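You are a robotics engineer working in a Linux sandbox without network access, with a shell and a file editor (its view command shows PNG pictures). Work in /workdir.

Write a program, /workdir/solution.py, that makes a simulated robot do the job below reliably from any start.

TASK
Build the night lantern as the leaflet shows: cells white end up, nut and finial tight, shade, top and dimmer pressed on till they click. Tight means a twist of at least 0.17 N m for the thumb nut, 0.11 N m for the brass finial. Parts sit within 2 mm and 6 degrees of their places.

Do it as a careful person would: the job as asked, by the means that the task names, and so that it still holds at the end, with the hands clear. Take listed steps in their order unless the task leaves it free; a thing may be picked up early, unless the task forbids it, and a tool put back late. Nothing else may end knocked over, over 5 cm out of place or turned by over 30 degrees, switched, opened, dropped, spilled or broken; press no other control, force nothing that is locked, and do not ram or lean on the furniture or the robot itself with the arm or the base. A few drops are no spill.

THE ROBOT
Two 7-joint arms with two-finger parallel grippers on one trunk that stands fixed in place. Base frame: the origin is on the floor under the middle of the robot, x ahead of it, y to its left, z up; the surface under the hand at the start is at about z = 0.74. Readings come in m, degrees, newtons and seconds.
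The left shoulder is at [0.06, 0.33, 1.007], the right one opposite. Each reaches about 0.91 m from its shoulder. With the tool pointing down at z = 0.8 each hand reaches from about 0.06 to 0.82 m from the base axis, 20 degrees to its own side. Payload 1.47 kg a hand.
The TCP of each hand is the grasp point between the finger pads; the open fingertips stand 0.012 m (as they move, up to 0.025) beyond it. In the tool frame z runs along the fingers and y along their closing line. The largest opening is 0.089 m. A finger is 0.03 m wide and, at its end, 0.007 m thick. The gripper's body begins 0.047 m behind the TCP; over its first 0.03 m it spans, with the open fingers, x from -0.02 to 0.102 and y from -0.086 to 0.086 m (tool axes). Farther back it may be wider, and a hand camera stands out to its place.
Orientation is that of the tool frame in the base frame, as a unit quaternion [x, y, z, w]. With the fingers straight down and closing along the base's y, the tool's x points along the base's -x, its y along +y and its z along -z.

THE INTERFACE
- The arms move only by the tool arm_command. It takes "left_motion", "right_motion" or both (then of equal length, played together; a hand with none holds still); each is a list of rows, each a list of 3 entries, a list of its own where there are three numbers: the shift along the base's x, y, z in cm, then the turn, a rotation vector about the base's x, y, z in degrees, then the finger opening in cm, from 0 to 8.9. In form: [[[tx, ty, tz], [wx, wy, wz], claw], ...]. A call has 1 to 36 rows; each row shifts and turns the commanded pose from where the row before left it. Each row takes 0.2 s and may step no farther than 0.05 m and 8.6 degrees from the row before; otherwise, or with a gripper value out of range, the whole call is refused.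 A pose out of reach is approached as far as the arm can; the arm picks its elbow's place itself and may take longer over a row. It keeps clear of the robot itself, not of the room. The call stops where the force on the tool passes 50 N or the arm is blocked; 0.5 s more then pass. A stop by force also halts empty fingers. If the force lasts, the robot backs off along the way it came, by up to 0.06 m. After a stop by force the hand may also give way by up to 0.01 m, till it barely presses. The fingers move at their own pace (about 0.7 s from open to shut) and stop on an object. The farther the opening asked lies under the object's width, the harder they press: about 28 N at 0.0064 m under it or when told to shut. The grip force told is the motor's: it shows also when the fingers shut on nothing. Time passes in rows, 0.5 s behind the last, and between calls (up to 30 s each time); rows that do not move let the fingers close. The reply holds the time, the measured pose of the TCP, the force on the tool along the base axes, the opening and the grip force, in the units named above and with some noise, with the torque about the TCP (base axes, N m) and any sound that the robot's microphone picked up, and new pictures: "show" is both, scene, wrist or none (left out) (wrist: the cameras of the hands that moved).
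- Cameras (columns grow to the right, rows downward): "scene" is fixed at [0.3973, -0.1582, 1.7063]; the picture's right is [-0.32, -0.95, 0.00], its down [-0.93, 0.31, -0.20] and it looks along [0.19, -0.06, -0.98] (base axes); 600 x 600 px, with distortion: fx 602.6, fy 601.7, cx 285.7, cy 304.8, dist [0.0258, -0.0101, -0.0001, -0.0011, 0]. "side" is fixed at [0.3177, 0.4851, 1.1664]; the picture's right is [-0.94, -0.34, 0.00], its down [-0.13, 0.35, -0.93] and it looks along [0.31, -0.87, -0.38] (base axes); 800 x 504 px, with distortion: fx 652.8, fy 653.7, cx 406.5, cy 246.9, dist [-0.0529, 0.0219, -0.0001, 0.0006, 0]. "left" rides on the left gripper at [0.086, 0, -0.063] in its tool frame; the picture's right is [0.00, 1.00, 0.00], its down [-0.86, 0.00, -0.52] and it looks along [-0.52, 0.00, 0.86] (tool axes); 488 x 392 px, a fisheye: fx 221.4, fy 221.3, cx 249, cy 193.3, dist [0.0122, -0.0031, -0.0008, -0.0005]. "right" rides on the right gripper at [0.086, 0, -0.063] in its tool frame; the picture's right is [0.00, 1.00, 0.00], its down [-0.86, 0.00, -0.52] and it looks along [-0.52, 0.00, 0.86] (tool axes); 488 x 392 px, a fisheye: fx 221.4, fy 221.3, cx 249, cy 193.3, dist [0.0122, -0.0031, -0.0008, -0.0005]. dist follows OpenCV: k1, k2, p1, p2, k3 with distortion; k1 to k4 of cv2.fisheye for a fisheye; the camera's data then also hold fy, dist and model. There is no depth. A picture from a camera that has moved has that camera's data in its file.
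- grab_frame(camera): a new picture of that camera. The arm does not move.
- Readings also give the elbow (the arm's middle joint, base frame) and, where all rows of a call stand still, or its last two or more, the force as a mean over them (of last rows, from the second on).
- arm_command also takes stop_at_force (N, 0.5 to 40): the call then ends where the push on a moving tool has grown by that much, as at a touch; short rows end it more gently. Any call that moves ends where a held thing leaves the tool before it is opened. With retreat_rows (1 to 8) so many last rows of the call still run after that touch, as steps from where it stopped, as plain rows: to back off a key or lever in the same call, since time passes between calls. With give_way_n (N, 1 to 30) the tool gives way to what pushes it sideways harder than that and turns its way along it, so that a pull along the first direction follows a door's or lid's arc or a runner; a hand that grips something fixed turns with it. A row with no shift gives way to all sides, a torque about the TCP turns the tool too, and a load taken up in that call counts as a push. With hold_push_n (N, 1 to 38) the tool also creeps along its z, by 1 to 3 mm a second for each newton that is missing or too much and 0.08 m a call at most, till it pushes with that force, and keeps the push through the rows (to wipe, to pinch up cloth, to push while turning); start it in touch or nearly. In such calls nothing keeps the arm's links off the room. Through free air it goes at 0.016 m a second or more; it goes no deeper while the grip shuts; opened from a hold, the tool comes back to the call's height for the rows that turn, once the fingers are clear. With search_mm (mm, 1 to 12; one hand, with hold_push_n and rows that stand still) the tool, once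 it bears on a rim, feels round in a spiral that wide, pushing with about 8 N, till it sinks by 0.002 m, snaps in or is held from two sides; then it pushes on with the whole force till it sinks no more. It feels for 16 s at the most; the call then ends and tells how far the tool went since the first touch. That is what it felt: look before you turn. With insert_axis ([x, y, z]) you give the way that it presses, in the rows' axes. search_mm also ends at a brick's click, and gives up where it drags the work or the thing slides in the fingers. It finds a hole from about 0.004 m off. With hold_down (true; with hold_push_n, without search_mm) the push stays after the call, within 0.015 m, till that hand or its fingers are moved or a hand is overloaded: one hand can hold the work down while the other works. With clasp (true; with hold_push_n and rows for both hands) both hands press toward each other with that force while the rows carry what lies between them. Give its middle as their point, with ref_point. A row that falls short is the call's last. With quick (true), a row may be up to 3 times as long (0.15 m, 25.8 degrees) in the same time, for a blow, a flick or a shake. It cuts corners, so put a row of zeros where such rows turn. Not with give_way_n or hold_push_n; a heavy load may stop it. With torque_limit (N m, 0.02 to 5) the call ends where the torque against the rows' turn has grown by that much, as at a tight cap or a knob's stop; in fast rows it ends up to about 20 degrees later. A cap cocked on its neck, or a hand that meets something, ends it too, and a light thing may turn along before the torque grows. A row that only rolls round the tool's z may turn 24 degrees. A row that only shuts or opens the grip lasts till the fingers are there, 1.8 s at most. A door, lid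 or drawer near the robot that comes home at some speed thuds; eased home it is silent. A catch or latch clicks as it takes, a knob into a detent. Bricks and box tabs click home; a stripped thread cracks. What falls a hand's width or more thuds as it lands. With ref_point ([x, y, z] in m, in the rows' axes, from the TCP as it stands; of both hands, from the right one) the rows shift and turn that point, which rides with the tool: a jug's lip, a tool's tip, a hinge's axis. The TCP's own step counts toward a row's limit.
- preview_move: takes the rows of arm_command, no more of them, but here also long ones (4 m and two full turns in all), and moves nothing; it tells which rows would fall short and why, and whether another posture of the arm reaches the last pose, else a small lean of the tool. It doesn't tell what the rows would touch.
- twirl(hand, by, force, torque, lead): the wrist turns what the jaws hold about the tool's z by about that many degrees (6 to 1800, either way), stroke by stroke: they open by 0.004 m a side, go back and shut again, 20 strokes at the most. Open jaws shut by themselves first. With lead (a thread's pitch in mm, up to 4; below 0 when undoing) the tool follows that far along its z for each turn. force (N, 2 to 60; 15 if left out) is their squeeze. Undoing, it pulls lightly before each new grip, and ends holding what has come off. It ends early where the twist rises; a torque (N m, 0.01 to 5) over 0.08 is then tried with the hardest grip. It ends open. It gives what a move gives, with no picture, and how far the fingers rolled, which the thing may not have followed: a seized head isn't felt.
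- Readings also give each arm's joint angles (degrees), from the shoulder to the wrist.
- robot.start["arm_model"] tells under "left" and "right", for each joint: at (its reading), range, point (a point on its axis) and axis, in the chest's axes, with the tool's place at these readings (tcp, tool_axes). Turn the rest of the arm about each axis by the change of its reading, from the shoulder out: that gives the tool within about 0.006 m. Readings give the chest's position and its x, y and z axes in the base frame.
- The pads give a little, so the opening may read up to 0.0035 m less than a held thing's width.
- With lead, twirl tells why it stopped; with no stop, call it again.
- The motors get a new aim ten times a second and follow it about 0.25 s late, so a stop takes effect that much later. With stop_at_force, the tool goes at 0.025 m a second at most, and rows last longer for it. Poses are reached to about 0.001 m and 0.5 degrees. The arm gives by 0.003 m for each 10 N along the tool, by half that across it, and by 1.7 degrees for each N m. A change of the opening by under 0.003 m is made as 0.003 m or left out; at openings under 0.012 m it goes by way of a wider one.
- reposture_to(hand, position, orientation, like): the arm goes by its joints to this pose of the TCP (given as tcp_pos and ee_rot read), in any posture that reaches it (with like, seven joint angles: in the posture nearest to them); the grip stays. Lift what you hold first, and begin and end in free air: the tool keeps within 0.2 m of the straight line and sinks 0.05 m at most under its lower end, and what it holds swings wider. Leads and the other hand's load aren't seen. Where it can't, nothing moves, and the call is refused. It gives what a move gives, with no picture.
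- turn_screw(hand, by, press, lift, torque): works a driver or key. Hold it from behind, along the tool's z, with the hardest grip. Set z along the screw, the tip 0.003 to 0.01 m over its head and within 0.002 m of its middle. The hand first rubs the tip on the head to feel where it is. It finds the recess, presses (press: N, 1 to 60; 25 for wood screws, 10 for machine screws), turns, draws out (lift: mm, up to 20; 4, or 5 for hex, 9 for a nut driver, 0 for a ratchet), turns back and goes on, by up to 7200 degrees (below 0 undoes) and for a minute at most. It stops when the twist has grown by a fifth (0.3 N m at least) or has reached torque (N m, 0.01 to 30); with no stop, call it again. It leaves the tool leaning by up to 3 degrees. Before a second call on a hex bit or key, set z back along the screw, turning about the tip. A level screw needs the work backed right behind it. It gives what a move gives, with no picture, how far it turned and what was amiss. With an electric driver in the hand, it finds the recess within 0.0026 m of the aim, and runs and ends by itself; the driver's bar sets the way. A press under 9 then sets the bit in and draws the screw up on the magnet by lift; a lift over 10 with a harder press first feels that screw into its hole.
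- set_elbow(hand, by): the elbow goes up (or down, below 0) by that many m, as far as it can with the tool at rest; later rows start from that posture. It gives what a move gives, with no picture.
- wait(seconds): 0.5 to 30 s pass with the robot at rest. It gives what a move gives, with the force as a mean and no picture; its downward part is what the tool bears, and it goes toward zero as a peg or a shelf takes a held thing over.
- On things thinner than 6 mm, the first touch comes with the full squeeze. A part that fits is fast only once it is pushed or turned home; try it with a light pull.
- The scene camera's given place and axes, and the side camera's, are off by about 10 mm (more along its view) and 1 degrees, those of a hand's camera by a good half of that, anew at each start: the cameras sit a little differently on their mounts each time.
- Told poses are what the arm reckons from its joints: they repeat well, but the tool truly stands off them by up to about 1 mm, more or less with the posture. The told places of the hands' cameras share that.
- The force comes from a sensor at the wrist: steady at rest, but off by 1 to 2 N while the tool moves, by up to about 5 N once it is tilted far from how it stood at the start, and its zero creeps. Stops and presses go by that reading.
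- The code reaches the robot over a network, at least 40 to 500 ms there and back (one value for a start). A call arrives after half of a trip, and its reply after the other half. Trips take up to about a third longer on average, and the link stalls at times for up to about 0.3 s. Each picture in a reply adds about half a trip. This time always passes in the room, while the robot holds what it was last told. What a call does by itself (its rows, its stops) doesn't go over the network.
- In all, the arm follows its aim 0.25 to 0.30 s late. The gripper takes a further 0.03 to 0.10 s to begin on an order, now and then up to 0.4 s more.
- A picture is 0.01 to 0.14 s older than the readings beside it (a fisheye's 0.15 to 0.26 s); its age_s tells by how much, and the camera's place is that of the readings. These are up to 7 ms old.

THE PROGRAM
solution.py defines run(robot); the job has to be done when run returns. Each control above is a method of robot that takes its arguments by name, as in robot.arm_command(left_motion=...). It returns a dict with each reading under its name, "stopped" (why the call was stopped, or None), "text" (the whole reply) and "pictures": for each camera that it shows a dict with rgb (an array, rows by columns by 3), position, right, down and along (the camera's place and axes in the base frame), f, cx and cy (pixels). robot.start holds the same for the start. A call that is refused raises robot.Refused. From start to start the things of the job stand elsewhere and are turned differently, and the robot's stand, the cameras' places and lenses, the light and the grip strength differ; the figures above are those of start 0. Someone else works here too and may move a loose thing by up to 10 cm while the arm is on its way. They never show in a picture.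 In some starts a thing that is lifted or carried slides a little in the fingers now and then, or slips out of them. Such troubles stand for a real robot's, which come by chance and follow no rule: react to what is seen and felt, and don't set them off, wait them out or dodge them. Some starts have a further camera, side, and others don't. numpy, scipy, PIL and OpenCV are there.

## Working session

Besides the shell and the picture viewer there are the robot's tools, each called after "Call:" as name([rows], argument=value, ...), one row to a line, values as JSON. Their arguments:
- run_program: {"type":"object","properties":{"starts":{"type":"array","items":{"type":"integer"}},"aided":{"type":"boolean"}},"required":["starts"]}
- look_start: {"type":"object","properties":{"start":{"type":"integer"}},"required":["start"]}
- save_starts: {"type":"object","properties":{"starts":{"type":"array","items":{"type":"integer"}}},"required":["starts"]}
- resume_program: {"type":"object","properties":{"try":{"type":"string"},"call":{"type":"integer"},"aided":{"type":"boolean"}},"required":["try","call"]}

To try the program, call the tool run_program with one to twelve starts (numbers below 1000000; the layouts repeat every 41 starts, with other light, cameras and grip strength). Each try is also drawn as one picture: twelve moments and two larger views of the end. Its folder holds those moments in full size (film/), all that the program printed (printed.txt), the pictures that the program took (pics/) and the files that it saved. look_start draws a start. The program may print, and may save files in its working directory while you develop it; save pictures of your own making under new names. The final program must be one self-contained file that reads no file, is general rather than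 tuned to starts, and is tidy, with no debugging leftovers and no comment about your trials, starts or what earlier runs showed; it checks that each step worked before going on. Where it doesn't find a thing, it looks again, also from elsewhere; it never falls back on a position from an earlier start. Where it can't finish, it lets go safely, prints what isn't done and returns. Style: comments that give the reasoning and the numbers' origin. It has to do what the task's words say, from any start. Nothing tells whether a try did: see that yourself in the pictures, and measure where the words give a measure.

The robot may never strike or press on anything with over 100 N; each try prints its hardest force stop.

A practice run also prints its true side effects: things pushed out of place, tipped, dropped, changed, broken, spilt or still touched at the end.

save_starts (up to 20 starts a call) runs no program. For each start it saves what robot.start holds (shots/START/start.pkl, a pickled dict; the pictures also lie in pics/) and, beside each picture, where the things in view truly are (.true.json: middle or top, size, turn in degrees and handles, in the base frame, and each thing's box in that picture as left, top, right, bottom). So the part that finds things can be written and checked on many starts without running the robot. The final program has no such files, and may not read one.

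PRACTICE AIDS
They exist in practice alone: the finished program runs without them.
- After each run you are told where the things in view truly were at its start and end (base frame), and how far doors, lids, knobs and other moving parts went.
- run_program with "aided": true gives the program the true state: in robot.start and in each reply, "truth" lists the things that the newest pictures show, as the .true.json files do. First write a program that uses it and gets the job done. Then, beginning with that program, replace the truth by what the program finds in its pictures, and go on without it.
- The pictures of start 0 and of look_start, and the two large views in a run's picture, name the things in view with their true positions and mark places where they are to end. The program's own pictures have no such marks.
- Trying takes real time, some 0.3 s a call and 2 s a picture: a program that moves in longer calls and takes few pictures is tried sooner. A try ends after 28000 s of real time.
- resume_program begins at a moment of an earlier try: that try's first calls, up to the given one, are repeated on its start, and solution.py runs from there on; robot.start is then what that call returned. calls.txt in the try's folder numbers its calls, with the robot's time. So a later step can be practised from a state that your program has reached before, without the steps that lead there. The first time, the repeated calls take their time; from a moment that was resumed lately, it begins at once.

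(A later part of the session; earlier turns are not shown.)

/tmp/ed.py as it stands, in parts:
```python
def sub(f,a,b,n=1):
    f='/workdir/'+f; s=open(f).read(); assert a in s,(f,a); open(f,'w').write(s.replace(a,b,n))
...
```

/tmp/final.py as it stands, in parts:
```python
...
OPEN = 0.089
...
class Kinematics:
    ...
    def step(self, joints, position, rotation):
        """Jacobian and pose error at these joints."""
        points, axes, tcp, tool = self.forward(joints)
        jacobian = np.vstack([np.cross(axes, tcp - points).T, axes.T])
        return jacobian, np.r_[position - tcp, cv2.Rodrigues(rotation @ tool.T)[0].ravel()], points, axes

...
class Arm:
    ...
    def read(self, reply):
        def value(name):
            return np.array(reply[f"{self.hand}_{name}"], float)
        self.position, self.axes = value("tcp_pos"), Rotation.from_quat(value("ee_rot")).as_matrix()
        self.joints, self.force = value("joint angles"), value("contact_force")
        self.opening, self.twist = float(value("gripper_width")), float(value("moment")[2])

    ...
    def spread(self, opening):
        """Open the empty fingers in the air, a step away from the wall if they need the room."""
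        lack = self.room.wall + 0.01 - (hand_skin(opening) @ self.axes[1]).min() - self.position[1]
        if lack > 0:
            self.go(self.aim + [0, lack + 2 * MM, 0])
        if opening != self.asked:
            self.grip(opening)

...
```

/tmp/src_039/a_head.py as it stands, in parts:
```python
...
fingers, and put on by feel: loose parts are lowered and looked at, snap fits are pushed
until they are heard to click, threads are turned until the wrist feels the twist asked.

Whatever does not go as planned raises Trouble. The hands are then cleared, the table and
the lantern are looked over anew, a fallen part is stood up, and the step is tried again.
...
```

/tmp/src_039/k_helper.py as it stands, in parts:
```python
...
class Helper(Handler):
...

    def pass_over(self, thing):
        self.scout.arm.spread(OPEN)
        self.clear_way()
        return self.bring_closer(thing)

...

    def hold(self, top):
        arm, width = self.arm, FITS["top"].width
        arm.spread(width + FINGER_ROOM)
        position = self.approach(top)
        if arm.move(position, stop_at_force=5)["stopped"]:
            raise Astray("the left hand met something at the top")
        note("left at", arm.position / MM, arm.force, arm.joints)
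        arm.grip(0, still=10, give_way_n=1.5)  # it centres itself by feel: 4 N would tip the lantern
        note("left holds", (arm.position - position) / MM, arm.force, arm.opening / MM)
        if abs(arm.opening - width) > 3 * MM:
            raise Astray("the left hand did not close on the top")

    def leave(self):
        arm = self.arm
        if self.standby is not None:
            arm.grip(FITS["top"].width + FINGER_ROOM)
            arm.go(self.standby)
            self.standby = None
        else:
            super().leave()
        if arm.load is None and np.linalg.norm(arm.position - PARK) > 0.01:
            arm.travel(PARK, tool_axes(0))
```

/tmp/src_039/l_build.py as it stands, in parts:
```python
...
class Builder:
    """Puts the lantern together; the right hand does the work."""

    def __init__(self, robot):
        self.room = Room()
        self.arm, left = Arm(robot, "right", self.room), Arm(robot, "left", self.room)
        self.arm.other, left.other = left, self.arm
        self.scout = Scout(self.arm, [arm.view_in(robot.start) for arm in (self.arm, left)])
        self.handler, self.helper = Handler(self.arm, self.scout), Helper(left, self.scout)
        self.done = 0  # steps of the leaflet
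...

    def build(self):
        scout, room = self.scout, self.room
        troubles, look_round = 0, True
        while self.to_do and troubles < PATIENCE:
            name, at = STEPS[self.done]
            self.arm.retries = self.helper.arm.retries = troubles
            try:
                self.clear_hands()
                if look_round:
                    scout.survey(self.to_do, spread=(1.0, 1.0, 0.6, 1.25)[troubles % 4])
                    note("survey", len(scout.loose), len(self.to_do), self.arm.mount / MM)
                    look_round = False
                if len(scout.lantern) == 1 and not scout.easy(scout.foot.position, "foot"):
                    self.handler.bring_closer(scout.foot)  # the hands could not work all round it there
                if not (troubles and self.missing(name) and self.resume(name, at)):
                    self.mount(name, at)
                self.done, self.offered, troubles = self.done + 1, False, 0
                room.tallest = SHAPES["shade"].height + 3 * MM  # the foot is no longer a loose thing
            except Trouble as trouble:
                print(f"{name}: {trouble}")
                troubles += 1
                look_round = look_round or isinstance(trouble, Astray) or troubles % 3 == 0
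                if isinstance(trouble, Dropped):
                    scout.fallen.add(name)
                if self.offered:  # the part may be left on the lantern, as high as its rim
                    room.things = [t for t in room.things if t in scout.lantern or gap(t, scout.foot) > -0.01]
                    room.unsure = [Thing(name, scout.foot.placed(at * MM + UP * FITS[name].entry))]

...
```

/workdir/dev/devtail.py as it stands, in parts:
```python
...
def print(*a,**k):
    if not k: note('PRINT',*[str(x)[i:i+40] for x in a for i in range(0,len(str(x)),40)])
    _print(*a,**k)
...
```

```bash
cd /workdir; cat src/c_shape.py src/d_view.py
```

```text
class Solid:
    """A body of revolution about an upright axis through `at` (mm).

    `outline` is its half section as (radius, height) in mm, running outward along the
    bottom, up the outside and back over the top. A third entry 0 marks a corner that
    shows no edge. A hollow solid is a hole cut out of the others."""
    CELL = 0.25 * MM  # grid of the inside test

    def __init__(self, outline, at=(0, 0, 0), hollow=False):
        self.outline = outline
        self.points = np.array([p[:2] for p in outline], float) * MM
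        self.rings = [q for p, q in zip(outline, self.points) if p[0] > 0 and len(p) == 2]
        self.at = np.array(at, float) * MM
        self.hollow = hollow
        columns, rows = (self.points.max(0) / self.CELL).astype(int) + 8
        mask = np.zeros((rows + 4, columns), np.uint8)
        corners = np.round((self.points / self.CELL + [0, 4]) * 16).astype(np.int32)
        cv2.fillPoly(mask, [corners], 1, shift=4)
        # Half a millimetre is shaved off, so that a ray that only grazes is not hidden.
        shave = cv2.dilate if hollow else cv2.erode
        self.mask = shave(mask, np.ones((5, 5), np.uint8)) > 0

    def contains(self, points):
        r = np.hypot(points[..., 0] - self.at[0], points[..., 1] - self.at[1])
        column = np.minimum(r / self.CELL + 0.5, self.mask.shape[1] - 1).astype(int)
        row = np.clip((points[..., 2] - self.at[2]) / self.CELL + 4.5, 0, self.mask.shape[0] - 1).astype(int)
        return self.mask[row, column]

    def edges(self, eye, spacing):
        """Points and tangents of the rims and of the outline as seen from `eye`."""
        points, tangents = [], []
        for r, z in self.rings:
            a = np.linspace(0, 2 * np.pi, max(12, int(2 * np.pi * r / spacing)), endpoint=False)
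            points.append(np.c_[r * np.cos(a), r * np.sin(a), np.full(len(a), z)])
            tangents.append(np.c_[-np.sin(a), np.cos(a), np.zeros(len(a))])
        eye = eye - self.at
        for (r0, z0), (r1, z1) in zip(self.points, self.points[1:]):
            if self.hollow or z1 - z0 < 3 * MM or r0 == 0:
                continue
            # The two lines of a cone along which the rays from the eye graze it.
            c = (r0 + (r1 - r0) / (z1 - z0) * (eye[2] - z0)) / (np.hypot(*eye[:2]) + 1e-9)
            if abs(c) > 0.9:
                continue
            count = max(1, int((z1 - z0) / spacing))
            s = (np.arange(count)[:, None] + 0.5) / count
            for a in np.arctan2(eye[1], eye[0]) + np.array([1, -1]) * np.arccos(c):
                low = np.array([r0 * np.cos(a), r0 * np.sin(a), z0])
                high = np.array([r1 * np.cos(a), r1 * np.sin(a), z1])
                points.append(low + s * (high - low))
                tangents.append(np.tile(unit(high - low), (count, 1)))
        if not points:
            return np.zeros((0, 3)), np.zeros((0, 3))
        return np.vstack(points) + self.at, np.vstack(tangents)


class Shape:
    """A part's form: solids with a common origin in the middle of its underside."""

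    def __init__(self, *solids):
        self.solids = solids
        self.radius = max(s.points[:, 0].max() + np.hypot(*s.at[:2]) for s in solids)
        self.height = max(s.points[:, 1].max() + s.at[2] for s in solids)
        self.skin = np.vstack([s.edges(UP, 4 * MM)[0] for s in solids])  # points round its rims

    @cached_property
    def faces(self):
        """Points all over its main body, off the edges."""
        outline = self.solids[0].points
        rings = np.vstack([np.linspace(a, b, 3 + int(np.linalg.norm(b - a) / (5 * MM)))[1:-1]
                           for a, b in zip(outline, np.roll(outline, -1, axis=0)) if a[0] or b[0]])
        return np.array([heading(a) * r + UP * z for r, z in rings for a in range(0, 360, 15)])

    def contains(self, points):
        within = np.zeros(points.shape[:-1], bool)
        for solid in self.solids:
            within = within & ~solid.contains(points) if solid.hollow else within | solid.contains(points)
        return within

    def edges(self, eye, spacing):
        found = [s.edges(eye, spacing) for s in self.solids]
        return np.vstack([f[0] for f in found]), np.vstack([f[1] for f in found])


class Thing:
    """A shape at a pose in the base frame."""

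    def __init__(self, name, position, rotation=None, shape=None):
        self.name = name
        self.shape = shape or SHAPES[name]
        self.position = np.array(position, float)
        self.rotation = np.eye(3) if rotation is None else np.array(rotation, float)

    @property
    def axis(self):
        return self.rotation[:, 2]

    @property
    def middle(self):
        return self.position + self.axis * self.shape.height / 2

    @property
    def bound(self):
        return np.hypot(self.shape.radius, self.shape.height / 2)

    @property
    def tilt(self):
        return angle_between(self.axis, UP)

    def copy(self):
        return Thing(self.name, self.position, self.rotation, self.shape)

    def local(self, points):
        return (points - self.position) @ self.rotation

    def placed(self, points):
        return points @ self.rotation.T + self.position

    def move(self, step):
        """Shift by step[:3] and turn about the middle by step[3:]."""
        middle = self.middle
        self.rotation = turn(step[3:]) @ self.rotation
        self.position = middle + step[:3] - self.axis * self.shape.height / 2

    def hides(self, points, eye):
        """Which of the points this thing hides from the eye."""
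        ray = unit(eye - points)
        along = np.einsum("ij,ij->i", self.middle - points, ray)
        miss = np.linalg.norm(points + ray * along[:, None] - self.middle, axis=1)
        near = (miss < self.bound) & (along > -self.bound)
        hidden = np.zeros(len(points), bool)
        if near.any():
            steps = np.arange(-self.bound, self.bound, 1.2 * MM)  # the thinnest wall is 2.4 mm
            t = np.clip(along[near, None] + steps, 0.6 * MM, np.linalg.norm(eye - points[near], axis=1)[:, None])
            walk = self.local(points[near])[:, None] + t[..., None] * (ray[near] @ self.rotation)[:, None]
            hidden[near] = self.shape.contains(walk).any(1)
        return hidden


def inside(points, things):
    """Which of the points lie in one of the things."""
    return np.any([t.shape.contains(t.local(points)) for t in things], axis=0)


def gap(a, b):
    """The room between two upright things, seen from above."""
    return float(level_distance(a.middle, b.middle) - a.shape.radius - b.shape.radius)




# ---- Pictures ----

def tip_reach(opening):
    """How far the fingertips stand beyond the TCP.

    The fingers swing on links; a link of 55 mm gives the told 12 mm when open and 25 mm
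    at the most."""
    return np.sqrt(0.055 ** 2 - (opening / 2 - 0.009) ** 2) - 0.030


def finger_boxes(opening):
    """The fingers as boxes (low corner, high corner) in the tool frame."""
    half, tip = opening / 2, tip_reach(opening)
    one_side = [((-0.015, half, tip - 0.045), (0.015, half + 0.007, tip)),  # pad
                ((-0.015, half, tip - 0.062), (0.015, half + 0.013, tip - 0.008)),  # its back
                ((-0.018, half, -0.075), (0.018, half + 0.030, tip - 0.045))]  # links
    boxes = np.array(one_side)
    mirrored = boxes * [1, -1, 1]
    mirrored[:, :, 1] = mirrored[:, ::-1, 1].copy()
    return np.concatenate([boxes, mirrored])


MAT = np.array([70.0, 90.0, 58.0])  # the mat's red, green and blue where it is well lit
SHADED_MAT = np.array([18.0, 24.0, 12.5])  # and under the arm, where only the room's warmer light gets
# The parts' colours, as shares of red, green and blue. Any grey counts as white, dark grey as black too.
TINTS = {"white": (0.35, 0.345, 0.305), "blue": (0.18, 0.24, 0.58), "green": (0.21, 0.57, 0.22),
         "brass": (0.52, 0.38, 0.10), "black": (0.35, 0.345, 0.305)}
EDGE_HALF = 0.035  # slope of the tone, per pixel, at which an edge counts half
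ACROSS = np.array([heading(45 * k)[:2] for k in range(4)])  # ways across an edge in a picture


def saturate(slope):
    return slope / (slope + EDGE_HALF)


class View:
    """A picture with its camera.

    `mount` is the camera's error as shift and turn in its own axes. All views of one
    camera share the array, so that they follow when it is fitted anew. `hand` is the tool's
    (position, axes, opening) for a camera that rides on a gripper."""

    def __init__(self, picture, mount, hand=None):
        self.picture, self.mount, self.hand = picture, mount, hand
        self.told_position = np.array(picture["position"], float)
        self.told_axes = np.array([picture["right"], picture["down"], picture["along"]], float).T
        self.fisheye = picture.get("model") == "fisheye"
        self.focal = np.array([picture["f"], picture.get("fy", picture["f"])])
        self.centre = np.array([picture["cx"], picture["cy"]])
        self.dist = np.array(picture.get("dist", np.zeros(5)), float)
        self.rgb = np.asarray(picture["rgb"], np.float32)
        # Edges are taken relative to the brightness round them, so that one in the hand's
        # shadow counts like one in the light; the offset keeps dark grain from counting.
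        self.tone = cv2.GaussianBlur(self.rgb, (0, 0), 0.6) + 25

    @property
    def eye(self):
        return self.told_position + self.told_axes @ self.mount[:3]

    @property
    def axes(self):
        return self.told_axes @ turn(self.mount[3:])

    def pixels(self, points):
        c = (points - self.eye) @ self.axes
        k = self.dist
        if self.fisheye:
            r = np.hypot(c[..., 0], c[..., 1]) + 1e-12
            t = np.arctan2(r, c[..., 2])
            bent = t * np.polyval([k[3], k[2], k[1], k[0], 1], t * t)
            flat = c[..., :2] * (bent / r)[..., None]
        else:
            x, y = (c[..., i] / np.maximum(c[..., 2], 1e-3) for i in (0, 1))
            r2 = np.minimum(x * x + y * y, 1.0)
            radial = np.polyval([k[4], k[1], k[0], 1], r2)
            flat = np.stack([x * radial + 2 * k[2] * x * y + k[3] * (r2 + 2 * x * x),
                             y * radial + k[2] * (r2 + 2 * y * y) + 2 * k[3] * x * y], -1)
        return flat * self.focal + self.centre

    def rays(self, pixels):
        pixels = np.asarray(pixels, float).reshape(-1, 1, 2)
        matrix = np.array([[self.focal[0], 0, self.centre[0]], [0, self.focal[1], self.centre[1]], [0, 0, 1]])
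        undistort = cv2.fisheye.undistortPoints if self.fisheye else cv2.undistortPoints
        flat = undistort(pixels, matrix, self.dist).reshape(-1, 2)
        return np.c_[flat, np.ones(len(flat))] @ self.axes.T

    def in_frame(self, pixels, margin=4):
        rows, columns = self.rgb.shape[:2]
        within = (pixels > margin).all(-1) & (pixels < [columns - 1 - margin, rows - 1 - margin]).all(-1)
        if self.fisheye:  # the image circle is as wide as the picture
            within &= np.linalg.norm(pixels - self.centre, axis=-1) < columns / 2 - 8 - margin
        return within

    def behind_hand(self, points, margin=1.0 * MM):
        """Which points the camera's own gripper hides."""
        if self.hand is None:
            return np.zeros(len(points), bool)
        position, axes, opening = self.hand
        boxes = np.concatenate([finger_boxes(opening), [((-0.04, -0.06, -0.2), (0.02, 0.06, -0.043))]])
        start = (self.eye - position) @ axes
        ray = ((points - self.eye) @ axes)[:, None] + 1e-12
        a, b = (boxes[:, 0] - margin - start) / ray, (boxes[:, 1] + margin - start) / ray
        enter, leave = np.minimum(a, b).max(-1), np.maximum(a, b).min(-1)
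        return ((enter < leave) & (enter < 1) & (leave > 0)).any(1)

    def shows(self, points, things=()):
        """Which points are in the picture and hidden neither by the hand nor by the things."""
        seen = self.in_frame(self.pixels(points)) & ~self.behind_hand(points)
        for thing in things:
            seen[seen] = ~thing.hides(points[seen], self.eye)
        return seen

    def scale_at(self, point):
        """Metres to a pixel."""
        return np.linalg.norm(point - self.eye) / self.focal[0]

    def sample(self, image, pixels, mode=cv2.INTER_LINEAR):
        grid = pixels.reshape(len(pixels), -1, 2).astype(np.float32)
        values = cv2.remap(image, grid, None, mode, borderMode=cv2.BORDER_REPLICATE)
        return values.reshape(pixels.shape[:-1] + image.shape[2:])

    def contrast(self, pixels, across):
        """The strength of an edge at the pixels: the tone's slope across it, less that along it."""
        def slope(way):
            ahead, behind = self.sample(self.tone, pixels + 0.8 * way), self.sample(self.tone, pixels - 0.8 * way)
            return saturate(np.linalg.norm((ahead - behind) / (0.8 * (ahead + behind)), axis=-1))
        return slope(across) - slope(across[..., ::-1] * [-1, 1])

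    @cached_property
    def edge_maps(self):
        """The contrast all over the picture for each way across, blurred to suit a grid of 2 mm."""
        pixels = np.indices(self.rgb.shape[1::-1]).T
        return [cv2.GaussianBlur(self.contrast(pixels, way), (0, 0), 1.2) * self.clear for way in ACROSS]

    @cached_property
    def clear(self):
        """The part of the picture that shows the room, not the hand or the lens's rim."""
        rows, columns = self.rgb.shape[:2]
        pixels = np.stack(np.meshgrid(np.arange(1.5, columns, 4), np.arange(1.5, rows, 4)), -1)
        hidden = self.behind_hand(self.eye + self.rays(pixels), margin=3 * MM).reshape(pixels.shape[:2])
        return cv2.resize(np.float32(self.in_frame(pixels) & ~hidden), (columns, rows))

    @cached_property
    def colours(self):
        """The picture with the light's colour and strength taken out, as the mat shows them."""
        rgb = cv2.GaussianBlur(self.rgb, (0, 0), 0.8)
        red, green, blue = cv2.split(rgb)
        mat = rgb[(green > 1.12 * red) & (green > 1.15 * blue) & (green > 15)]
        lit = mat[mat[:, 1] >= np.median(mat[:, 1])] if len(mat) > 100 else MAT[None]
        return rgb * np.float32(MAT / np.median(lit, axis=0))

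    @cached_property
    def trust(self):
        """How much each pixel's colour counts: little in the arm's shadow, where grain drowns it."""
        light = cv2.dilate(cv2.blur(self.colours[..., 1], (7, 7)), np.ones((21, 21), np.uint8)) / MAT[1]
        return np.float32(np.clip(light, 0.4, 1) ** 2 * self.clear)

    @cached_property
    def mat(self):
        """Where the picture surely shows the mat: within 0.07 rad of its hue, and not too dark to tell."""
        hue, light = unit(self.colours), self.colours[..., 1]
        lit = (hue @ unit(MAT) > np.cos(0.06)) & (light > 20)
        shaded = (hue @ unit(SHADED_MAT) > np.cos(0.07)) & (light > 14) & (light < 45)
        return np.float32(lit | shaded) * self.clear

    @cached_property
    def tints(self):
        """For each pixel and tint, how far its colour has gone from the mat's toward that tint (0 to 1)."""
        mat = MAT / MAT.sum()
        away = (self.colours + 10 * mat) / (self.colours.sum(-1, keepdims=True) + 10) - mat  # dark grain counts as mat
        ways = np.array(list(TINTS.values())) - mat
        share = away @ ways.T / (ways ** 2).sum(1)
        tints = np.float32(np.clip(2 * share - 0.4, 0, 1) * (unit(away) @ unit(ways).T > 0.85))
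        tints[..., -1] *= np.clip((140 - self.colours[..., 1]) / 40, 0, 1)  # the dimmer is no brighter than 105
        return tints
```

```bash
cd /workdir; cat src/f_find.py; grep -n "^# ----" solution.py; grep -niE "start [0-9]|trial|earlier|debug|todo|run [0-9]" solution.py
```

```text
# ---- Finding parts ----

LEVELS = (7 * MM, 22 * MM, 44 * MM)
# Each part's tint at these heights.
COATS = {"foot": ["blue"], "cell": ["green", "green", "white"], "barrel": ["blue"] * 3, "dimmer": ["black"],
         "collar": ["brass"], "plate": ["white"], "nut": ["brass"], "filter": ["brass"] * 2, "shade": ["white"] * 3,
         "top": ["white"], "finial": ["brass"] * 2}


def coat_share(thing, views, others):
    """How much of what the views show of the thing has its colour (0 to 1)."""
    faces, coats = thing.shape.faces, COATS[thing.name]
    levels = np.abs(faces[:, 2:] - LEVELS[:len(coats)]).argmin(1)
    tints = np.array([list(TINTS).index(coat) for coat in coats])[levels]
    coated, weight = 0.0, 1e-6
    for view in views:
        seen = view.shows(thing.placed(faces), [thing, *others])
        if seen.any():
            pixels = view.pixels(thing.placed(faces[seen]))
            trust = view.sample(view.trust, pixels)
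            coated += trust @ view.sample(view.tints, pixels)[np.arange(seen.sum()), tints[seen]]
            weight += trust.sum()
    return float(coated / weight)


class Search:
    """Finds parts that stand on the mat: by colour where they may be, by their edges whether they are."""

    def __init__(self, room, views):
        self.room, self.views = room, views
        self.maps = []  # per level, the mean tint that the views show at each spot
        for level in LEVELS:
            grid, tints, weights = room.grid(TABLE_Z + level), 0, 0.02
            for view in views:
                pixels = view.pixels(grid)
                near = np.exp(-(np.linalg.norm(grid - view.eye, axis=-1) / 0.4) ** 6)  # there a cell is 8 pixels wide
                weight = (view.sample(view.trust, pixels) * near)[..., None]
                tints, weights = tints + view.sample(view.tints, pixels) * weight, weights + weight
            self.maps.append(np.float32(tints / weights))

    def likeness(self, name):
        """For each spot: how much of the part's tint lies where the part would be, less that round it."""
        shape, cell = SHAPES[name], self.room.CELL
        span = np.arange(-int(shape.radius / cell) - 7, int(shape.radius / cell) + 8) * cell
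        x, y = np.meshgrid(span, span)

        def mean(level, tint, mask):
            return cv2.filter2D(self.maps[level][..., list(TINTS).index(tint)], -1, np.float32(mask / mask.sum()))
        within = [mean(i, tint, shape.contains(np.stack([x, y, np.full_like(x, LEVELS[i])], -1)))
                  for i, tint in enumerate(COATS[name])]
        halo = np.abs(np.hypot(x, y) - shape.radius - 9 * MM) < 4 * MM
        return np.mean(within, axis=0) - mean(0, COATS[name][0], halo)

    def best_spots(self, likeness, radius, count, least):
        """The spots on the mat where a likeness peaks, with its values."""
        grid, likeness = self.room.grid(), likeness * self.room.likely(radius)
        for _ in range(count):
            best = np.unravel_index(np.argmax(likeness), likeness.shape)
            if likeness[best] < least:
                return
            yield grid[best], float(likeness[best])
            likeness[np.linalg.norm(grid - grid[best], axis=-1) < radius + 10 * MM] = 0

    def peaks(self, name, count):
        """Where the part may stand."""
        spots = self.best_spots(self.likeness(name), SHAPES[name].radius, count, 0.15)
        return [(Thing(name, spot), value) for spot, value in spots]

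    def hints(self, name):
        """Where a missing part may be: where it would stand, then any patch of its tint that nothing explains."""
        room, shape = self.room, SHAPES[name]
        standing = [part.position for part, _ in self.peaks(name, 12)
                    if all(gap(part, t) > -4 * MM for t in room.things)][:2]
        on_mat = room.X[:, None] > room.front + 0.01  # its wooden rim looks like brass
        tint = self.maps[0][..., list(TINTS).index(COATS[name][0])] * on_mat
        for thing in room.things:
            tint[level_distance(room.grid(), thing.middle) < thing.shape.radius + 6 * MM] = 0
        size = np.hypot(shape.radius, shape.height / 2)
        near, wide = (cv2.GaussianBlur(tint, (0, 0), share * size / room.CELL) for share in (0.5, 1.5))
        lying = [spot for spot, _ in self.best_spots(near - 2 * wide, size, 4, 0.02)]
        return standing + [spot for spot in lying if all(np.linalg.norm(spot - other) > 8 * MM for other in standing)]

    def parts(self, names, taken=()):
        """The best match of the named parts to spots that no taken thing stands on; what is not found is left out."""
        spots, found = [], {}
        for name in dict.fromkeys(names):
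            for thing, likeness in self.peaks(name, names.count(name) + 7):
                if any(gap(thing, t) < -4 * MM for t in taken):
                    continue
                snap(thing, self.views, slides(5 * MM))
                score = refine(thing, self.views, others=taken) * likeness ** 0.5
                if score < 0.16:  # true parts score 0.18 to 0.4, other things up to 0.14
                    continue
                spot = next((i for i, t in enumerate(spots) if gap(thing, t) < 0), len(spots))
                spots += [thing] * (spot == len(spots))
                found[name, spot] = max(found.get((name, spot), (0, None)), (score, thing), key=lambda f: f[0])
        # Plate and top, nut and finial are alike; each fits its own spot better than the other does.
        scores = np.array([[found.get((name, i), (0,))[0] for i in range(len(spots))] for name in names])
        pairs = zip(*linear_sum_assignment(scores, maximize=True))
        return [found[names[row], spot][1] for row, spot in pairs if scores[row, spot] > 0]


def rests(name, spot, views, others):
    """Fits of a part that stands or lies on the table near a spot."""
    for tilt in (0, *RESTS.get(name, ())):
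        if tilt % 180:  # turned in steps that move its ends by 2 mm
            turns = np.arange(0, 360, np.degrees(2 * MM / Thing(name, spot).bound))
            poses = [resting(name, spot, tilt, toward) for toward in turns]
        else:  # shifted, so that one of them falls between the coarse steps below
            poses = [resting(name, spot + 5 * step[:3], tilt, 0) for step in slides(MM)]
        for pose in poses:  # a part that topples rolls on by up to 30 mm
            snap(pose, views, 2 * slides(15 * MM), others)
        poses.sort(key=lambda pose: -snap(pose, views, slides(3 * MM), others))
        for pose in poses[:6]:
            refine(pose, views, ON_TABLE_TURNING, others)
            yield pose


def slants(name):
    """A part's axis leaning every way, in steps of 12 degrees."""
    for tilt in range(0, 91 if name in TUBES else 181, 12):
        for toward in np.linspace(0, 360, max(1, round(30 * np.sin(np.radians(tilt)))), endpoint=False):
            yield about_z(toward) @ turn([0, np.radians(tilt), 0])


def perches(name, likely, low, high, views, others):
    """Fits of a part that leans or lies on other things, with its middle anywhere between two corners.

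    The pictures are looked up once on a grid in space. Each point of the part, posed at its
    `likely` place, then adds a shifted block of that grid, which scores all places at once."""
    shape, step = SHAPES[name], 2 * MM
    pad, size = int(Thing(name, likely).bound / step) + 1, ((high - low) / step).astype(int) + 1
    grid = low + (np.moveaxis(np.indices(size + 2 * pad), 0, -1) - pad) * step
    taken = np.array([inside(slab, others) for slab in grid])
    if not taken.any():
        return
    taken |= grid[..., 2] < TABLE_Z - MM
    apart = ~binary_dilation(taken)  # an edge on a known thing is that thing's own
    coats = [list(TINTS).index(coat) for coat in COATS[name]]
    edges, tint = [], np.zeros(taken.shape, np.float32)
    for view in views:
        pixels = np.array([view.pixels(slab) for slab in grid], np.float32)
        edges.append([view.sample(image, pixels) * apart for image in view.edge_maps])
        tint += view.sample(view.tints[..., coats].max(-1), pixels) / len(views)
    tint[taken] = -1

    def block(table, point):
        i, j, k = np.round((point - likely) / step).astype(int) + pad
        return table[i:i + size[0], j:j + size[1], k:k + size[2]]
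    fits = []
    for rotation in slants(name):
        part, score = Thing(name, likely - rotation[:, 2] * shape.height / 2, rotation), np.zeros(size, np.float32)
        for view, tables in zip(views, edges):
            outline = Outline(view, part, spacing=part.bound / 4 / view.scale_at(likely))
            for point, way in zip(outline.points, np.abs(outline.normals @ ACROSS.T).argmax(1)):
                score += block(tables[way], point)
        score *= np.sqrt(np.maximum(0, sum(block(tint, point) for point in part.placed(shape.faces[::11]))))
        part.position += low + np.array(np.unravel_index(score.argmax(), size)) * step - likely
        fits.append((score.max(), part))
    for _, part in sorted(fits, key=lambda fit: -fit[0])[:10]:
        refine(part, views, FREE, others, reaches=(4, 2.5, 1.5, 1.5))
        points = part.placed(shape.faces)
        sunk = np.mean(inside(points, others) | (points[:, 2] < TABLE_Z - MM))  # a true fit has up to 1 % there
        if sunk < 0.03 and inside(points[:, None] + 4 * MM * AROUND, others).any():
            yield part


def best_fit(settled, perched, views, others, axis):
    """The fit that explains the most edges and colour, and its merit (0 to 1).

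    An edge under 0.12, which shading and grain can give, counts against it. A perched fit has
    more freedom, so it has to be clearly better. Where both ends of a part look alike, it is
    taken to point the way that `axis` does."""
    fits = []
    for parts, trust in ((settled, 1.0), (perched, 0.8)):
        for part in parts:
            outlines = outlines_of(part, views, others)
            contrast, coat = mean_contrast(outlines), coat_share(part, views, others) ** 0.5
            evidence = max(0.1 * contrast, contrast - 0.12) * sum(o.count for o in outlines) * min(coat, 0.7)
            fits.append((evidence * trust * (1 + 0.1 * part.axis @ axis), contrast * coat, part))
    return max(fits, key=lambda fit: fit[0])[1:]
31:# ---- Geometry ----
219:# ---- The parts and the fingers ----
292:# ---- Pictures ----
469:# ---- Fitting forms to pictures ----
636:# ---- Finding parts ----
819:# ---- The room and the arms ----
1360:# ---- Looking round ----
1581:# ---- Handling parts ----
1861:# ---- Building ----
```

```bash
cd /workdir; cat > /tmp/e6.py <<'EOF'
exec(open('/tmp/ed.py').read())
sub('src/a_head.py','''until they are heard to click, threads are turned until the wrist feels the twist asked.
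''','''until they are heard to click, threads are turned until the wrist feels the twist asked.
The left hand passes over what the right one cannot reach, and holds the top for the finial.
''')
sub('src/d_view.py','within 0.07 rad of its hue, and not too dark to tell','within about 0.06 rad of its hue, and not too dark to tell')
sub('src/k_helper.py','''    def pass_over(self, thing):
        self.scout.arm.spread(OPEN)
''','''    def pass_over(self, thing):
        """Put a part where the right hand can take it."""
        self.scout.arm.spread(OPEN)  # shut fingers would hide the middle of its pictures
''')
sub('src/k_helper.py','''    def leave(self):
        arm = self.arm
''','''    def leave(self):
        """Let go of the top, or just rise, and with the hand empty go back to its place."""
        arm = self.arm
''')
sub('src/k_helper.py','''    def hold(self, top):
''','''    def hold(self, top):
        """Take the top by its rim."""
''')
sub('src/l_build.py','''    """Puts the lantern together; the right hand does the work."""''','''    """Puts the lantern together, step by step."""''')
sub('src/l_build.py','''    def build(self):
''','''    def build(self):
        """Work through the leaflet; a step counts as done only once its checks have passed."""
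''')
EOF
python3 /tmp/e6.py; python3 dev/final.py; diff <(python3 - <<'EOF'
import ast
def strip(p):
    t=ast.parse(open(p).read())
    for n in ast.walk(t):
        if isinstance(n,(ast.Module,ast.ClassDef,ast.FunctionDef)) and ast.get_docstring(n) is not None: n.body=n.body[1:]
    return ast.dump(t)
print(strip('/workdir/solution.py')==strip('/tmp/sol_039.py'))
EOF
) <(echo True) && echo "same code"; rm -rf /tmp/src_041; cp -r src /tmp/src_041; cp solution.py /tmp/sol_041.py
```

```text
2237 lines; longest 120
same code
```

Call:
run_program(starts=[432891,399234,544690,649372,96905,681915])

```text
start 432891: the program ran to its end; ended at 733 s after 429 calls; force stops 0; side effects: none; picture: runs/041_start432891/film.png
truly, at the start (base frame, m): lantern foot middle [0.612, -0.148, 0.783], turned 99.0 degrees; green cell middle [0.655, -0.038, 0.765], turned 166.0 degrees; green cell middle [0.498, -0.003, 0.765], turned 125.0 degrees; green cell middle [0.51, -0.153, 0.765], turned -121.0 degrees; battery barrel middle [0.476, -0.09, 0.766], turned -81.0 degrees; brass collar middle [0.665, 0.079, 0.746], turned 87.0 degrees; light plate middle [0.57, -0.006, 0.747], turned 130.0 degrees; amber filter middle [0.629, -0.342, 0.757], turned -40.0 degrees; thumb nut middle [0.709, -0.186, 0.748], turned -164.0 degrees; lantern shade middle [0.473, -0.322, 0.766], turned -78.0 degrees; lantern top middle [0.625, -0.266, 0.753], turned -62.0 degrees; brass finial middle [0.449, -0.206, 0.754], turned 141.0 degrees; dimmer cap middle [0.575, -0.427, 0.747], turned 87.0 degrees; anchor winch middle [0.475, 0.165, 0.747], turned -90.0 degrees; foremast middle [0.575, 0.165, 0.771], turned -90.0 degrees; deck crane middle [0.475, 0.25, 0.755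], turned -90.0 degrees
truly, at the end (base frame, m): lantern foot middle [0.612, -0.147, 0.783], turned 98.0 degrees; green cell middle [0.617, -0.135, 0.781], turned -81.0 degrees; green cell middle [0.62, -0.156, 0.781], turned -167.0 degrees; green cell middle [0.601, -0.148, 0.781], turned -143.0 degrees; battery barrel middle [0.612, -0.146, 0.782], turned -83.0 degrees; brass collar middle [0.612, -0.146, 0.762], turned 85.0 degrees; light plate middle [0.613, -0.147, 0.815], turned 125.0 degrees; amber filter middle [0.613, -0.147, 0.834], turned -44.0 degrees; thumb nut middle [0.612, -0.147, 0.825], turned 162.0 degrees; lantern shade middle [0.613, -0.147, 0.843], turned -78.0 degrees; lantern top middle [0.613, -0.147, 0.876], turned -66.0 degrees; brass finial middle [0.613, -0.147, 0.895], turned -143.0 degrees; dimmer cap middle [0.655, -0.141, 0.764], turned -86.0 degrees; model hull middle [0.565, 0.406, 0.802], turned -90.0 degrees; crane tower middle [0.475, 0.33, 0.755], turned -90.0 degrees; deck crane middle [0.475, 0.25, 0.755], turned -90.0 degrees
The lantern is built.

start 399234: the program ran to its end; ended at 838 s after 447 calls; force stops 0; side effects: none; picture: runs/041_start399234/film.png
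truly, at the start (base frame, m): lantern foot middle [0.429, -0.186, 0.783], turned -84.0 degrees; green cell middle [0.607, -0.074, 0.765], turned 164.0 degrees; green cell middle [0.498, -0.062, 0.765], turned -128.0 degrees; green cell middle [0.545, -0.516, 0.765], turned -18.0 degrees; battery barrel middle [0.585, -0.275, 0.766], turned -17.0 degrees; brass collar middle [0.756, -0.103, 0.746], turned 53.0 degrees; light plate middle [0.606, -0.439, 0.747], turned -7.0 degrees; amber filter middle [0.495, -0.31, 0.757], turned 175.0 degrees; thumb nut middle [0.547, -0.365, 0.748], turned -175.0 degrees; lantern shade middle [0.761, -0.445, 0.766], turned -6.0 degrees; lantern top middle [0.438, -0.479, 0.753], turned -136.0 degrees; brass finial middle [0.5, -0.414, 0.754], turned -84.0 degrees; dimmer cap middle [0.66, -0.271, 0.747], turned 81.0 degrees; anchor winch middle [0.525, 0.115, 0.747], turned -90.0 degrees; foremast middle [0.625, 0.115, 0.771], turned -90.0 degrees; deck crane middle [0.525, 0.2, 0.755], turned -90.0 degrees
truly, at the end (base frame, m): lantern foot middle [0.427, -0.187, 0.783], turned -84.0 degrees; green cell middle [0.422, -0.198, 0.781], turned -70.0 degrees; green cell middle [0.439, -0.185, 0.781], turned 29.0 degrees; green cell middle [0.42, -0.178, 0.781], turned 18.0 degrees; battery barrel middle [0.428, -0.188, 0.782], turned -18.0 degrees; brass collar middle [0.428, -0.187, 0.762], turned 69.0 degrees; light plate middle [0.427, -0.188, 0.815], turned -7.0 degrees; amber filter middle [0.427, -0.187, 0.834], turned 176.0 degrees; thumb nut middle [0.427, -0.187, 0.825], turned -82.0 degrees; lantern shade middle [0.427, -0.188, 0.843], turned -6.0 degrees; lantern top middle [0.427, -0.188, 0.876], turned -136.0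 degrees; brass finial middle [0.427, -0.188, 0.895], turned -174.0 degrees; dimmer cap middle [0.384, -0.192, 0.764], turned 26.0 degrees; model hull middle [0.615, 0.356, 0.802], turned -90.0 degrees; crane tower middle [0.525, 0.28, 0.755], turned -90.0 degrees; deck crane middle [0.525, 0.2, 0.755], turned -90.0 degrees
The lantern is built.

start 544690: the program ran to its end; ended at 792 s after 431 calls; force stops 0; side effects: none; picture: runs/041_start544690/film.png
truly, at the start (base frame, m): lantern foot middle [0.574, -0.164, 0.783], turned -140.0 degrees; green cell middle [0.56, -0.039, 0.765], turned 18.0 degrees; green cell middle [0.436, -0.142, 0.765], turned -127.0 degrees; green cell middle [0.479, -0.03, 0.765], turned -15.0 degrees; battery barrel middle [0.379, -0.001, 0.766], turned -7.0 degrees; brass collar middle [0.647, 0.06, 0.746], turned 19.0 degrees; light plate middle [0.725, -0.072, 0.747], turned -55.0 degrees; amber filter middle [0.633, -0.28, 0.757], turned -102.0 degrees; thumb nut middle [0.363, -0.342, 0.748], turned -133.0 degrees; lantern shade middle [0.491, -0.319, 0.766], turned -163.0 degrees; lantern top middle [0.609, -0.396, 0.753], turned -138.0 degrees; brass finial middle [0.701, -0.261, 0.754], turned -106.0 degrees; dimmer cap middle [0.564, -0.323, 0.747], turned 99.0 degrees; anchor winch middle [0.475, 0.165, 0.747], turned -90.0 degrees; foremast middle [0.575, 0.165, 0.771], turned -90.0 degrees; deck crane middle [0.475, 0.25, 0.755], turned -90.0 degrees
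truly, at the end (base frame, m): lantern foot middle [0.571, -0.164, 0.783], turned -140.0 degrees; green cell middle [0.559, -0.165, 0.781], turned 131.0 degrees; green cell middle [0.579, -0.172, 0.781], turned -26.0 degrees; green cell middle [0.575, -0.153, 0.781], turned 97.0 degrees; battery barrel middle [0.571, -0.163, 0.782], turned 144.0 degrees; brass collar middle [0.572, -0.163, 0.762], turned 31.0 degrees; light plate middle [0.572, -0.163, 0.815], turned -60.0 degrees; amber filter middle [0.571, -0.164, 0.834], turned -104.0 degrees; thumb nut middle [0.571, -0.164, 0.825], turned 37.0 degrees; lantern shade middle [0.572, -0.163, 0.843], turned -162.0 degrees; lantern top middle [0.572, -0.163, 0.876], turned -138.0 degrees; brass finial middle [0.572, -0.163, 0.895], turned 0.0 degrees; dimmer cap middle [0.543, -0.131, 0.764], turned -174.0 degrees; model hull middle [0.565, 0.406, 0.802], turned -90.0 degrees; crane tower middle [0.475, 0.33, 0.755], turned -90.0 degrees; deck crane middle [0.475, 0.25, 0.755], turned -90.0 degrees
barrel: the barrel is not where it was
The lantern is built.

start 649372: the program ran to its end; ended at 937 s after 442 calls; force stops 0; side effects: none; picture: runs/041_start649372/film.png
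truly, at the start (base frame, m): lantern foot middle [0.665, -0.298, 0.783], turned -94.0 degrees; green cell middle [0.762, 0.049, 0.765], turned 176.0 degrees; green cell middle [0.651, -0.096, 0.765], turned -176.0 degrees; green cell middle [0.476, -0.259, 0.765], turned -125.0 degrees; battery barrel middle [0.505, 0.019, 0.766], turned -175.0 degrees; brass collar middle [0.68, 0.034, 0.746], turned -116.0 degrees; light plate middle [0.409, 0.032, 0.747], turned -139.0 degrees; amber filter middle [0.537, -0.052, 0.757], turned -114.0 degrees; thumb nut middle [0.562, -0.216, 0.748], turned 173.0 degrees; lantern shade middle [0.442, -0.116, 0.766], turned -14.0 degrees; lantern top middle [0.523, -0.326, 0.753], turned 155.0 degrees; brass finial middle [0.37, -0.312, 0.754], turned -163.0 degrees; dimmer cap middle [0.526, -0.106, 0.747], turned 66.0 degrees; anchor winch middle [0.475, 0.165, 0.747], turned -90.0 degrees; foremast middle [0.575, 0.165, 0.771], turned -90.0 degrees; deck crane middle [0.475, 0.25, 0.755], turned -90.0 degrees
truly, at the end (base frame, m): lantern foot middle [0.664, -0.298, 0.783], turned -97.0 degrees; green cell middle [0.657, -0.307, 0.781], turned 34.0 degrees; green cell middle [0.659, -0.287, 0.781], turned -63.0 degrees; green cell middle [0.676, -0.299, 0.781], turned 20.0 degrees; battery barrel middle [0.665, -0.298, 0.782], turned -178.0 degrees; brass collar middle [0.665, -0.297, 0.762], turned -121.0 degrees; light plate middle [0.664, -0.297, 0.815], turned -142.0 degrees; amber filter middle [0.665, -0.298, 0.834], turned -114.0 degrees; thumb nut middle [0.664, -0.298, 0.825], turned -110.0 degrees; lantern shade middle [0.664, -0.297, 0.843], turned -15.0 degrees; lantern top middle [0.664, -0.297, 0.876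], turned 155.0 degrees; brass finial middle [0.664, -0.297, 0.895], turned -150.0 degrees; dimmer cap middle [0.621, -0.292, 0.764], turned 3.0 degrees; model hull middle [0.565, 0.406, 0.802], turned -90.0 degrees; crane tower middle [0.475, 0.33, 0.755], turned -90.0 degrees; deck crane middle [0.475, 0.25, 0.755], turned -90.0 degrees
The lantern is built.

start 96905: the program ran to its end; ended at 858 s after 446 calls; force stops 0; side effects: none; picture: runs/041_start96905/film.png
truly, at the start (base frame, m): lantern foot middle [0.519, -0.282, 0.783], turned -176.0 degrees; green cell middle [0.414, -0.191, 0.765], turned -163.0 degrees; green cell middle [0.373, -0.095, 0.765], turned 146.0 degrees; green cell middle [0.655, -0.255, 0.765], turned 117.0 degrees; battery barrel middle [0.458, -0.054, 0.766], turned -20.0 degrees; brass collar middle [0.688, -0.03, 0.746], turned 36.0 degrees; light plate middle [0.667, -0.164, 0.747], turned -43.0 degrees; amber filter middle [0.467, -0.157, 0.757], turned 101.0 degrees; thumb nut middle [0.666, -0.499, 0.748], turned -122.0 degrees; lantern shade middle [0.565, -0.474, 0.766], turned -11.0 degrees; lantern top middle [0.709, -0.355, 0.753], turned -83.0 degrees; brass finial middle [0.495, -0.405, 0.754], turned 45.0 degrees; dimmer cap middle [0.425, -0.462, 0.747], turned -103.0 degrees; anchor winch middle [0.475, 0.065, 0.747], turned -90.0 degrees; foremast middle [0.575, 0.065, 0.771], turned -90.0 degrees; deck crane middle [0.475, 0.15, 0.755], turned -90.0 degrees
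truly, at the end (base frame, m): lantern foot middle [0.518, -0.282, 0.783], turned -179.0 degrees; green cell middle [0.519, -0.294, 0.781], turned -102.0 degrees; green cell middle [0.529, -0.275, 0.781], turned -94.0 degrees; green cell middle [0.508, -0.275, 0.781], turned -115.0 degrees; battery barrel middle [0.519, -0.281, 0.782], turned -23.0 degrees; brass collar middle [0.519, -0.281, 0.762], turned -19.0 degrees; light plate middle [0.519, -0.281, 0.815], turned -45.0 degrees; amber filter middle [0.519, -0.281, 0.834], turned 101.0 degrees; thumb nut middle [0.518, -0.282, 0.825], turned 52.0 degrees; lantern shade middle [0.519, -0.281, 0.843], turned -12.0 degrees; lantern top middle [0.519, -0.281, 0.876], turned -83.0 degrees; brass finial middle [0.519, -0.281, 0.895], turned -76.0 degrees; dimmer cap middle [0.518, -0.239, 0.764], turned -177.0 degrees; model hull middle [0.565, 0.306, 0.802], turned -90.0 degrees; crane tower middle [0.475, 0.23, 0.755], turned -90.0 degrees; deck crane middle [0.475, 0.15, 0.755], turned -90.0 degrees
collar: the fingers did not close on the collar
The lantern is built.

start 681915: the program ran to its end; ended at 717 s after 428 calls; force stops 0; side effects: none; picture: runs/041_start681915/film.png
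truly, at the start (base frame, m): lantern foot middle [0.519, -0.308, 0.783], turned 0.0 degrees; green cell middle [0.628, 0.038, 0.765], turned -145.0 degrees; green cell middle [0.402, -0.028, 0.765], turned -63.0 degrees; green cell middle [0.5, -0.155, 0.765], turned 145.0 degrees; battery barrel middle [0.445, 0.09, 0.766], turned -146.0 degrees; brass collar middle [0.658, 0.104, 0.746], turned 175.0 degrees; light plate middle [0.599, -0.127, 0.747], turned -46.0 degrees; amber filter middle [0.726, -0.077, 0.757], turned 164.0 degrees; thumb nut middle [0.382, -0.208, 0.748], turned -80.0 degrees; lantern shade middle [0.711, -0.179, 0.766], turned 120.0 degrees; lantern top middle [0.718, -0.389, 0.753], turned -138.0 degrees; brass finial middle [0.614, -0.349, 0.754], turned 47.0 degrees; dimmer cap middle [0.697, -0.314, 0.747], turned 178.0 degrees; anchor winch middle [0.475, 0.165, 0.747], turned -90.0 degrees; foremast middle [0.575, 0.165, 0.771], turned -90.0 degrees; deck crane middle [0.475, 0.25, 0.755], turned -90.0 degrees
truly, at the end (base frame, m): lantern foot middle [0.519, -0.309, 0.783], turned 0.0 degrees; green cell middle [0.53, -0.314, 0.781], turned -115.0 degrees; green cell middle [0.518, -0.297, 0.781], turned 178.0 degrees; green cell middle [0.508, -0.315, 0.781], turned -95.0 degrees; battery barrel middle [0.519, -0.309, 0.782], turned -147.0 degrees; brass collar middle [0.519, -0.309, 0.762], turned 146.0 degrees; light plate middle [0.519, -0.309, 0.815], turned -48.0 degrees; amber filter middle [0.519, -0.308, 0.834], turned 164.0 degrees; thumb nut middle [0.519, -0.309, 0.825], turned -42.0 degrees; lantern shade middle [0.519, -0.309, 0.843], turned 118.0 degrees; lantern top middle [0.519, -0.309, 0.876], turned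 -139.0 degrees; brass finial middle [0.519, -0.309, 0.895], turned -118.0 degrees; dimmer cap middle [0.519, -0.352, 0.764], turned 116.0 degrees; model hull middle [0.565, 0.406, 0.802], turned -90.0 degrees; crane tower middle [0.475, 0.33, 0.755], turned -90.0 degrees; deck crane middle [0.475, 0.25, 0.755], turned -90.0 degrees
The lantern is built.
```

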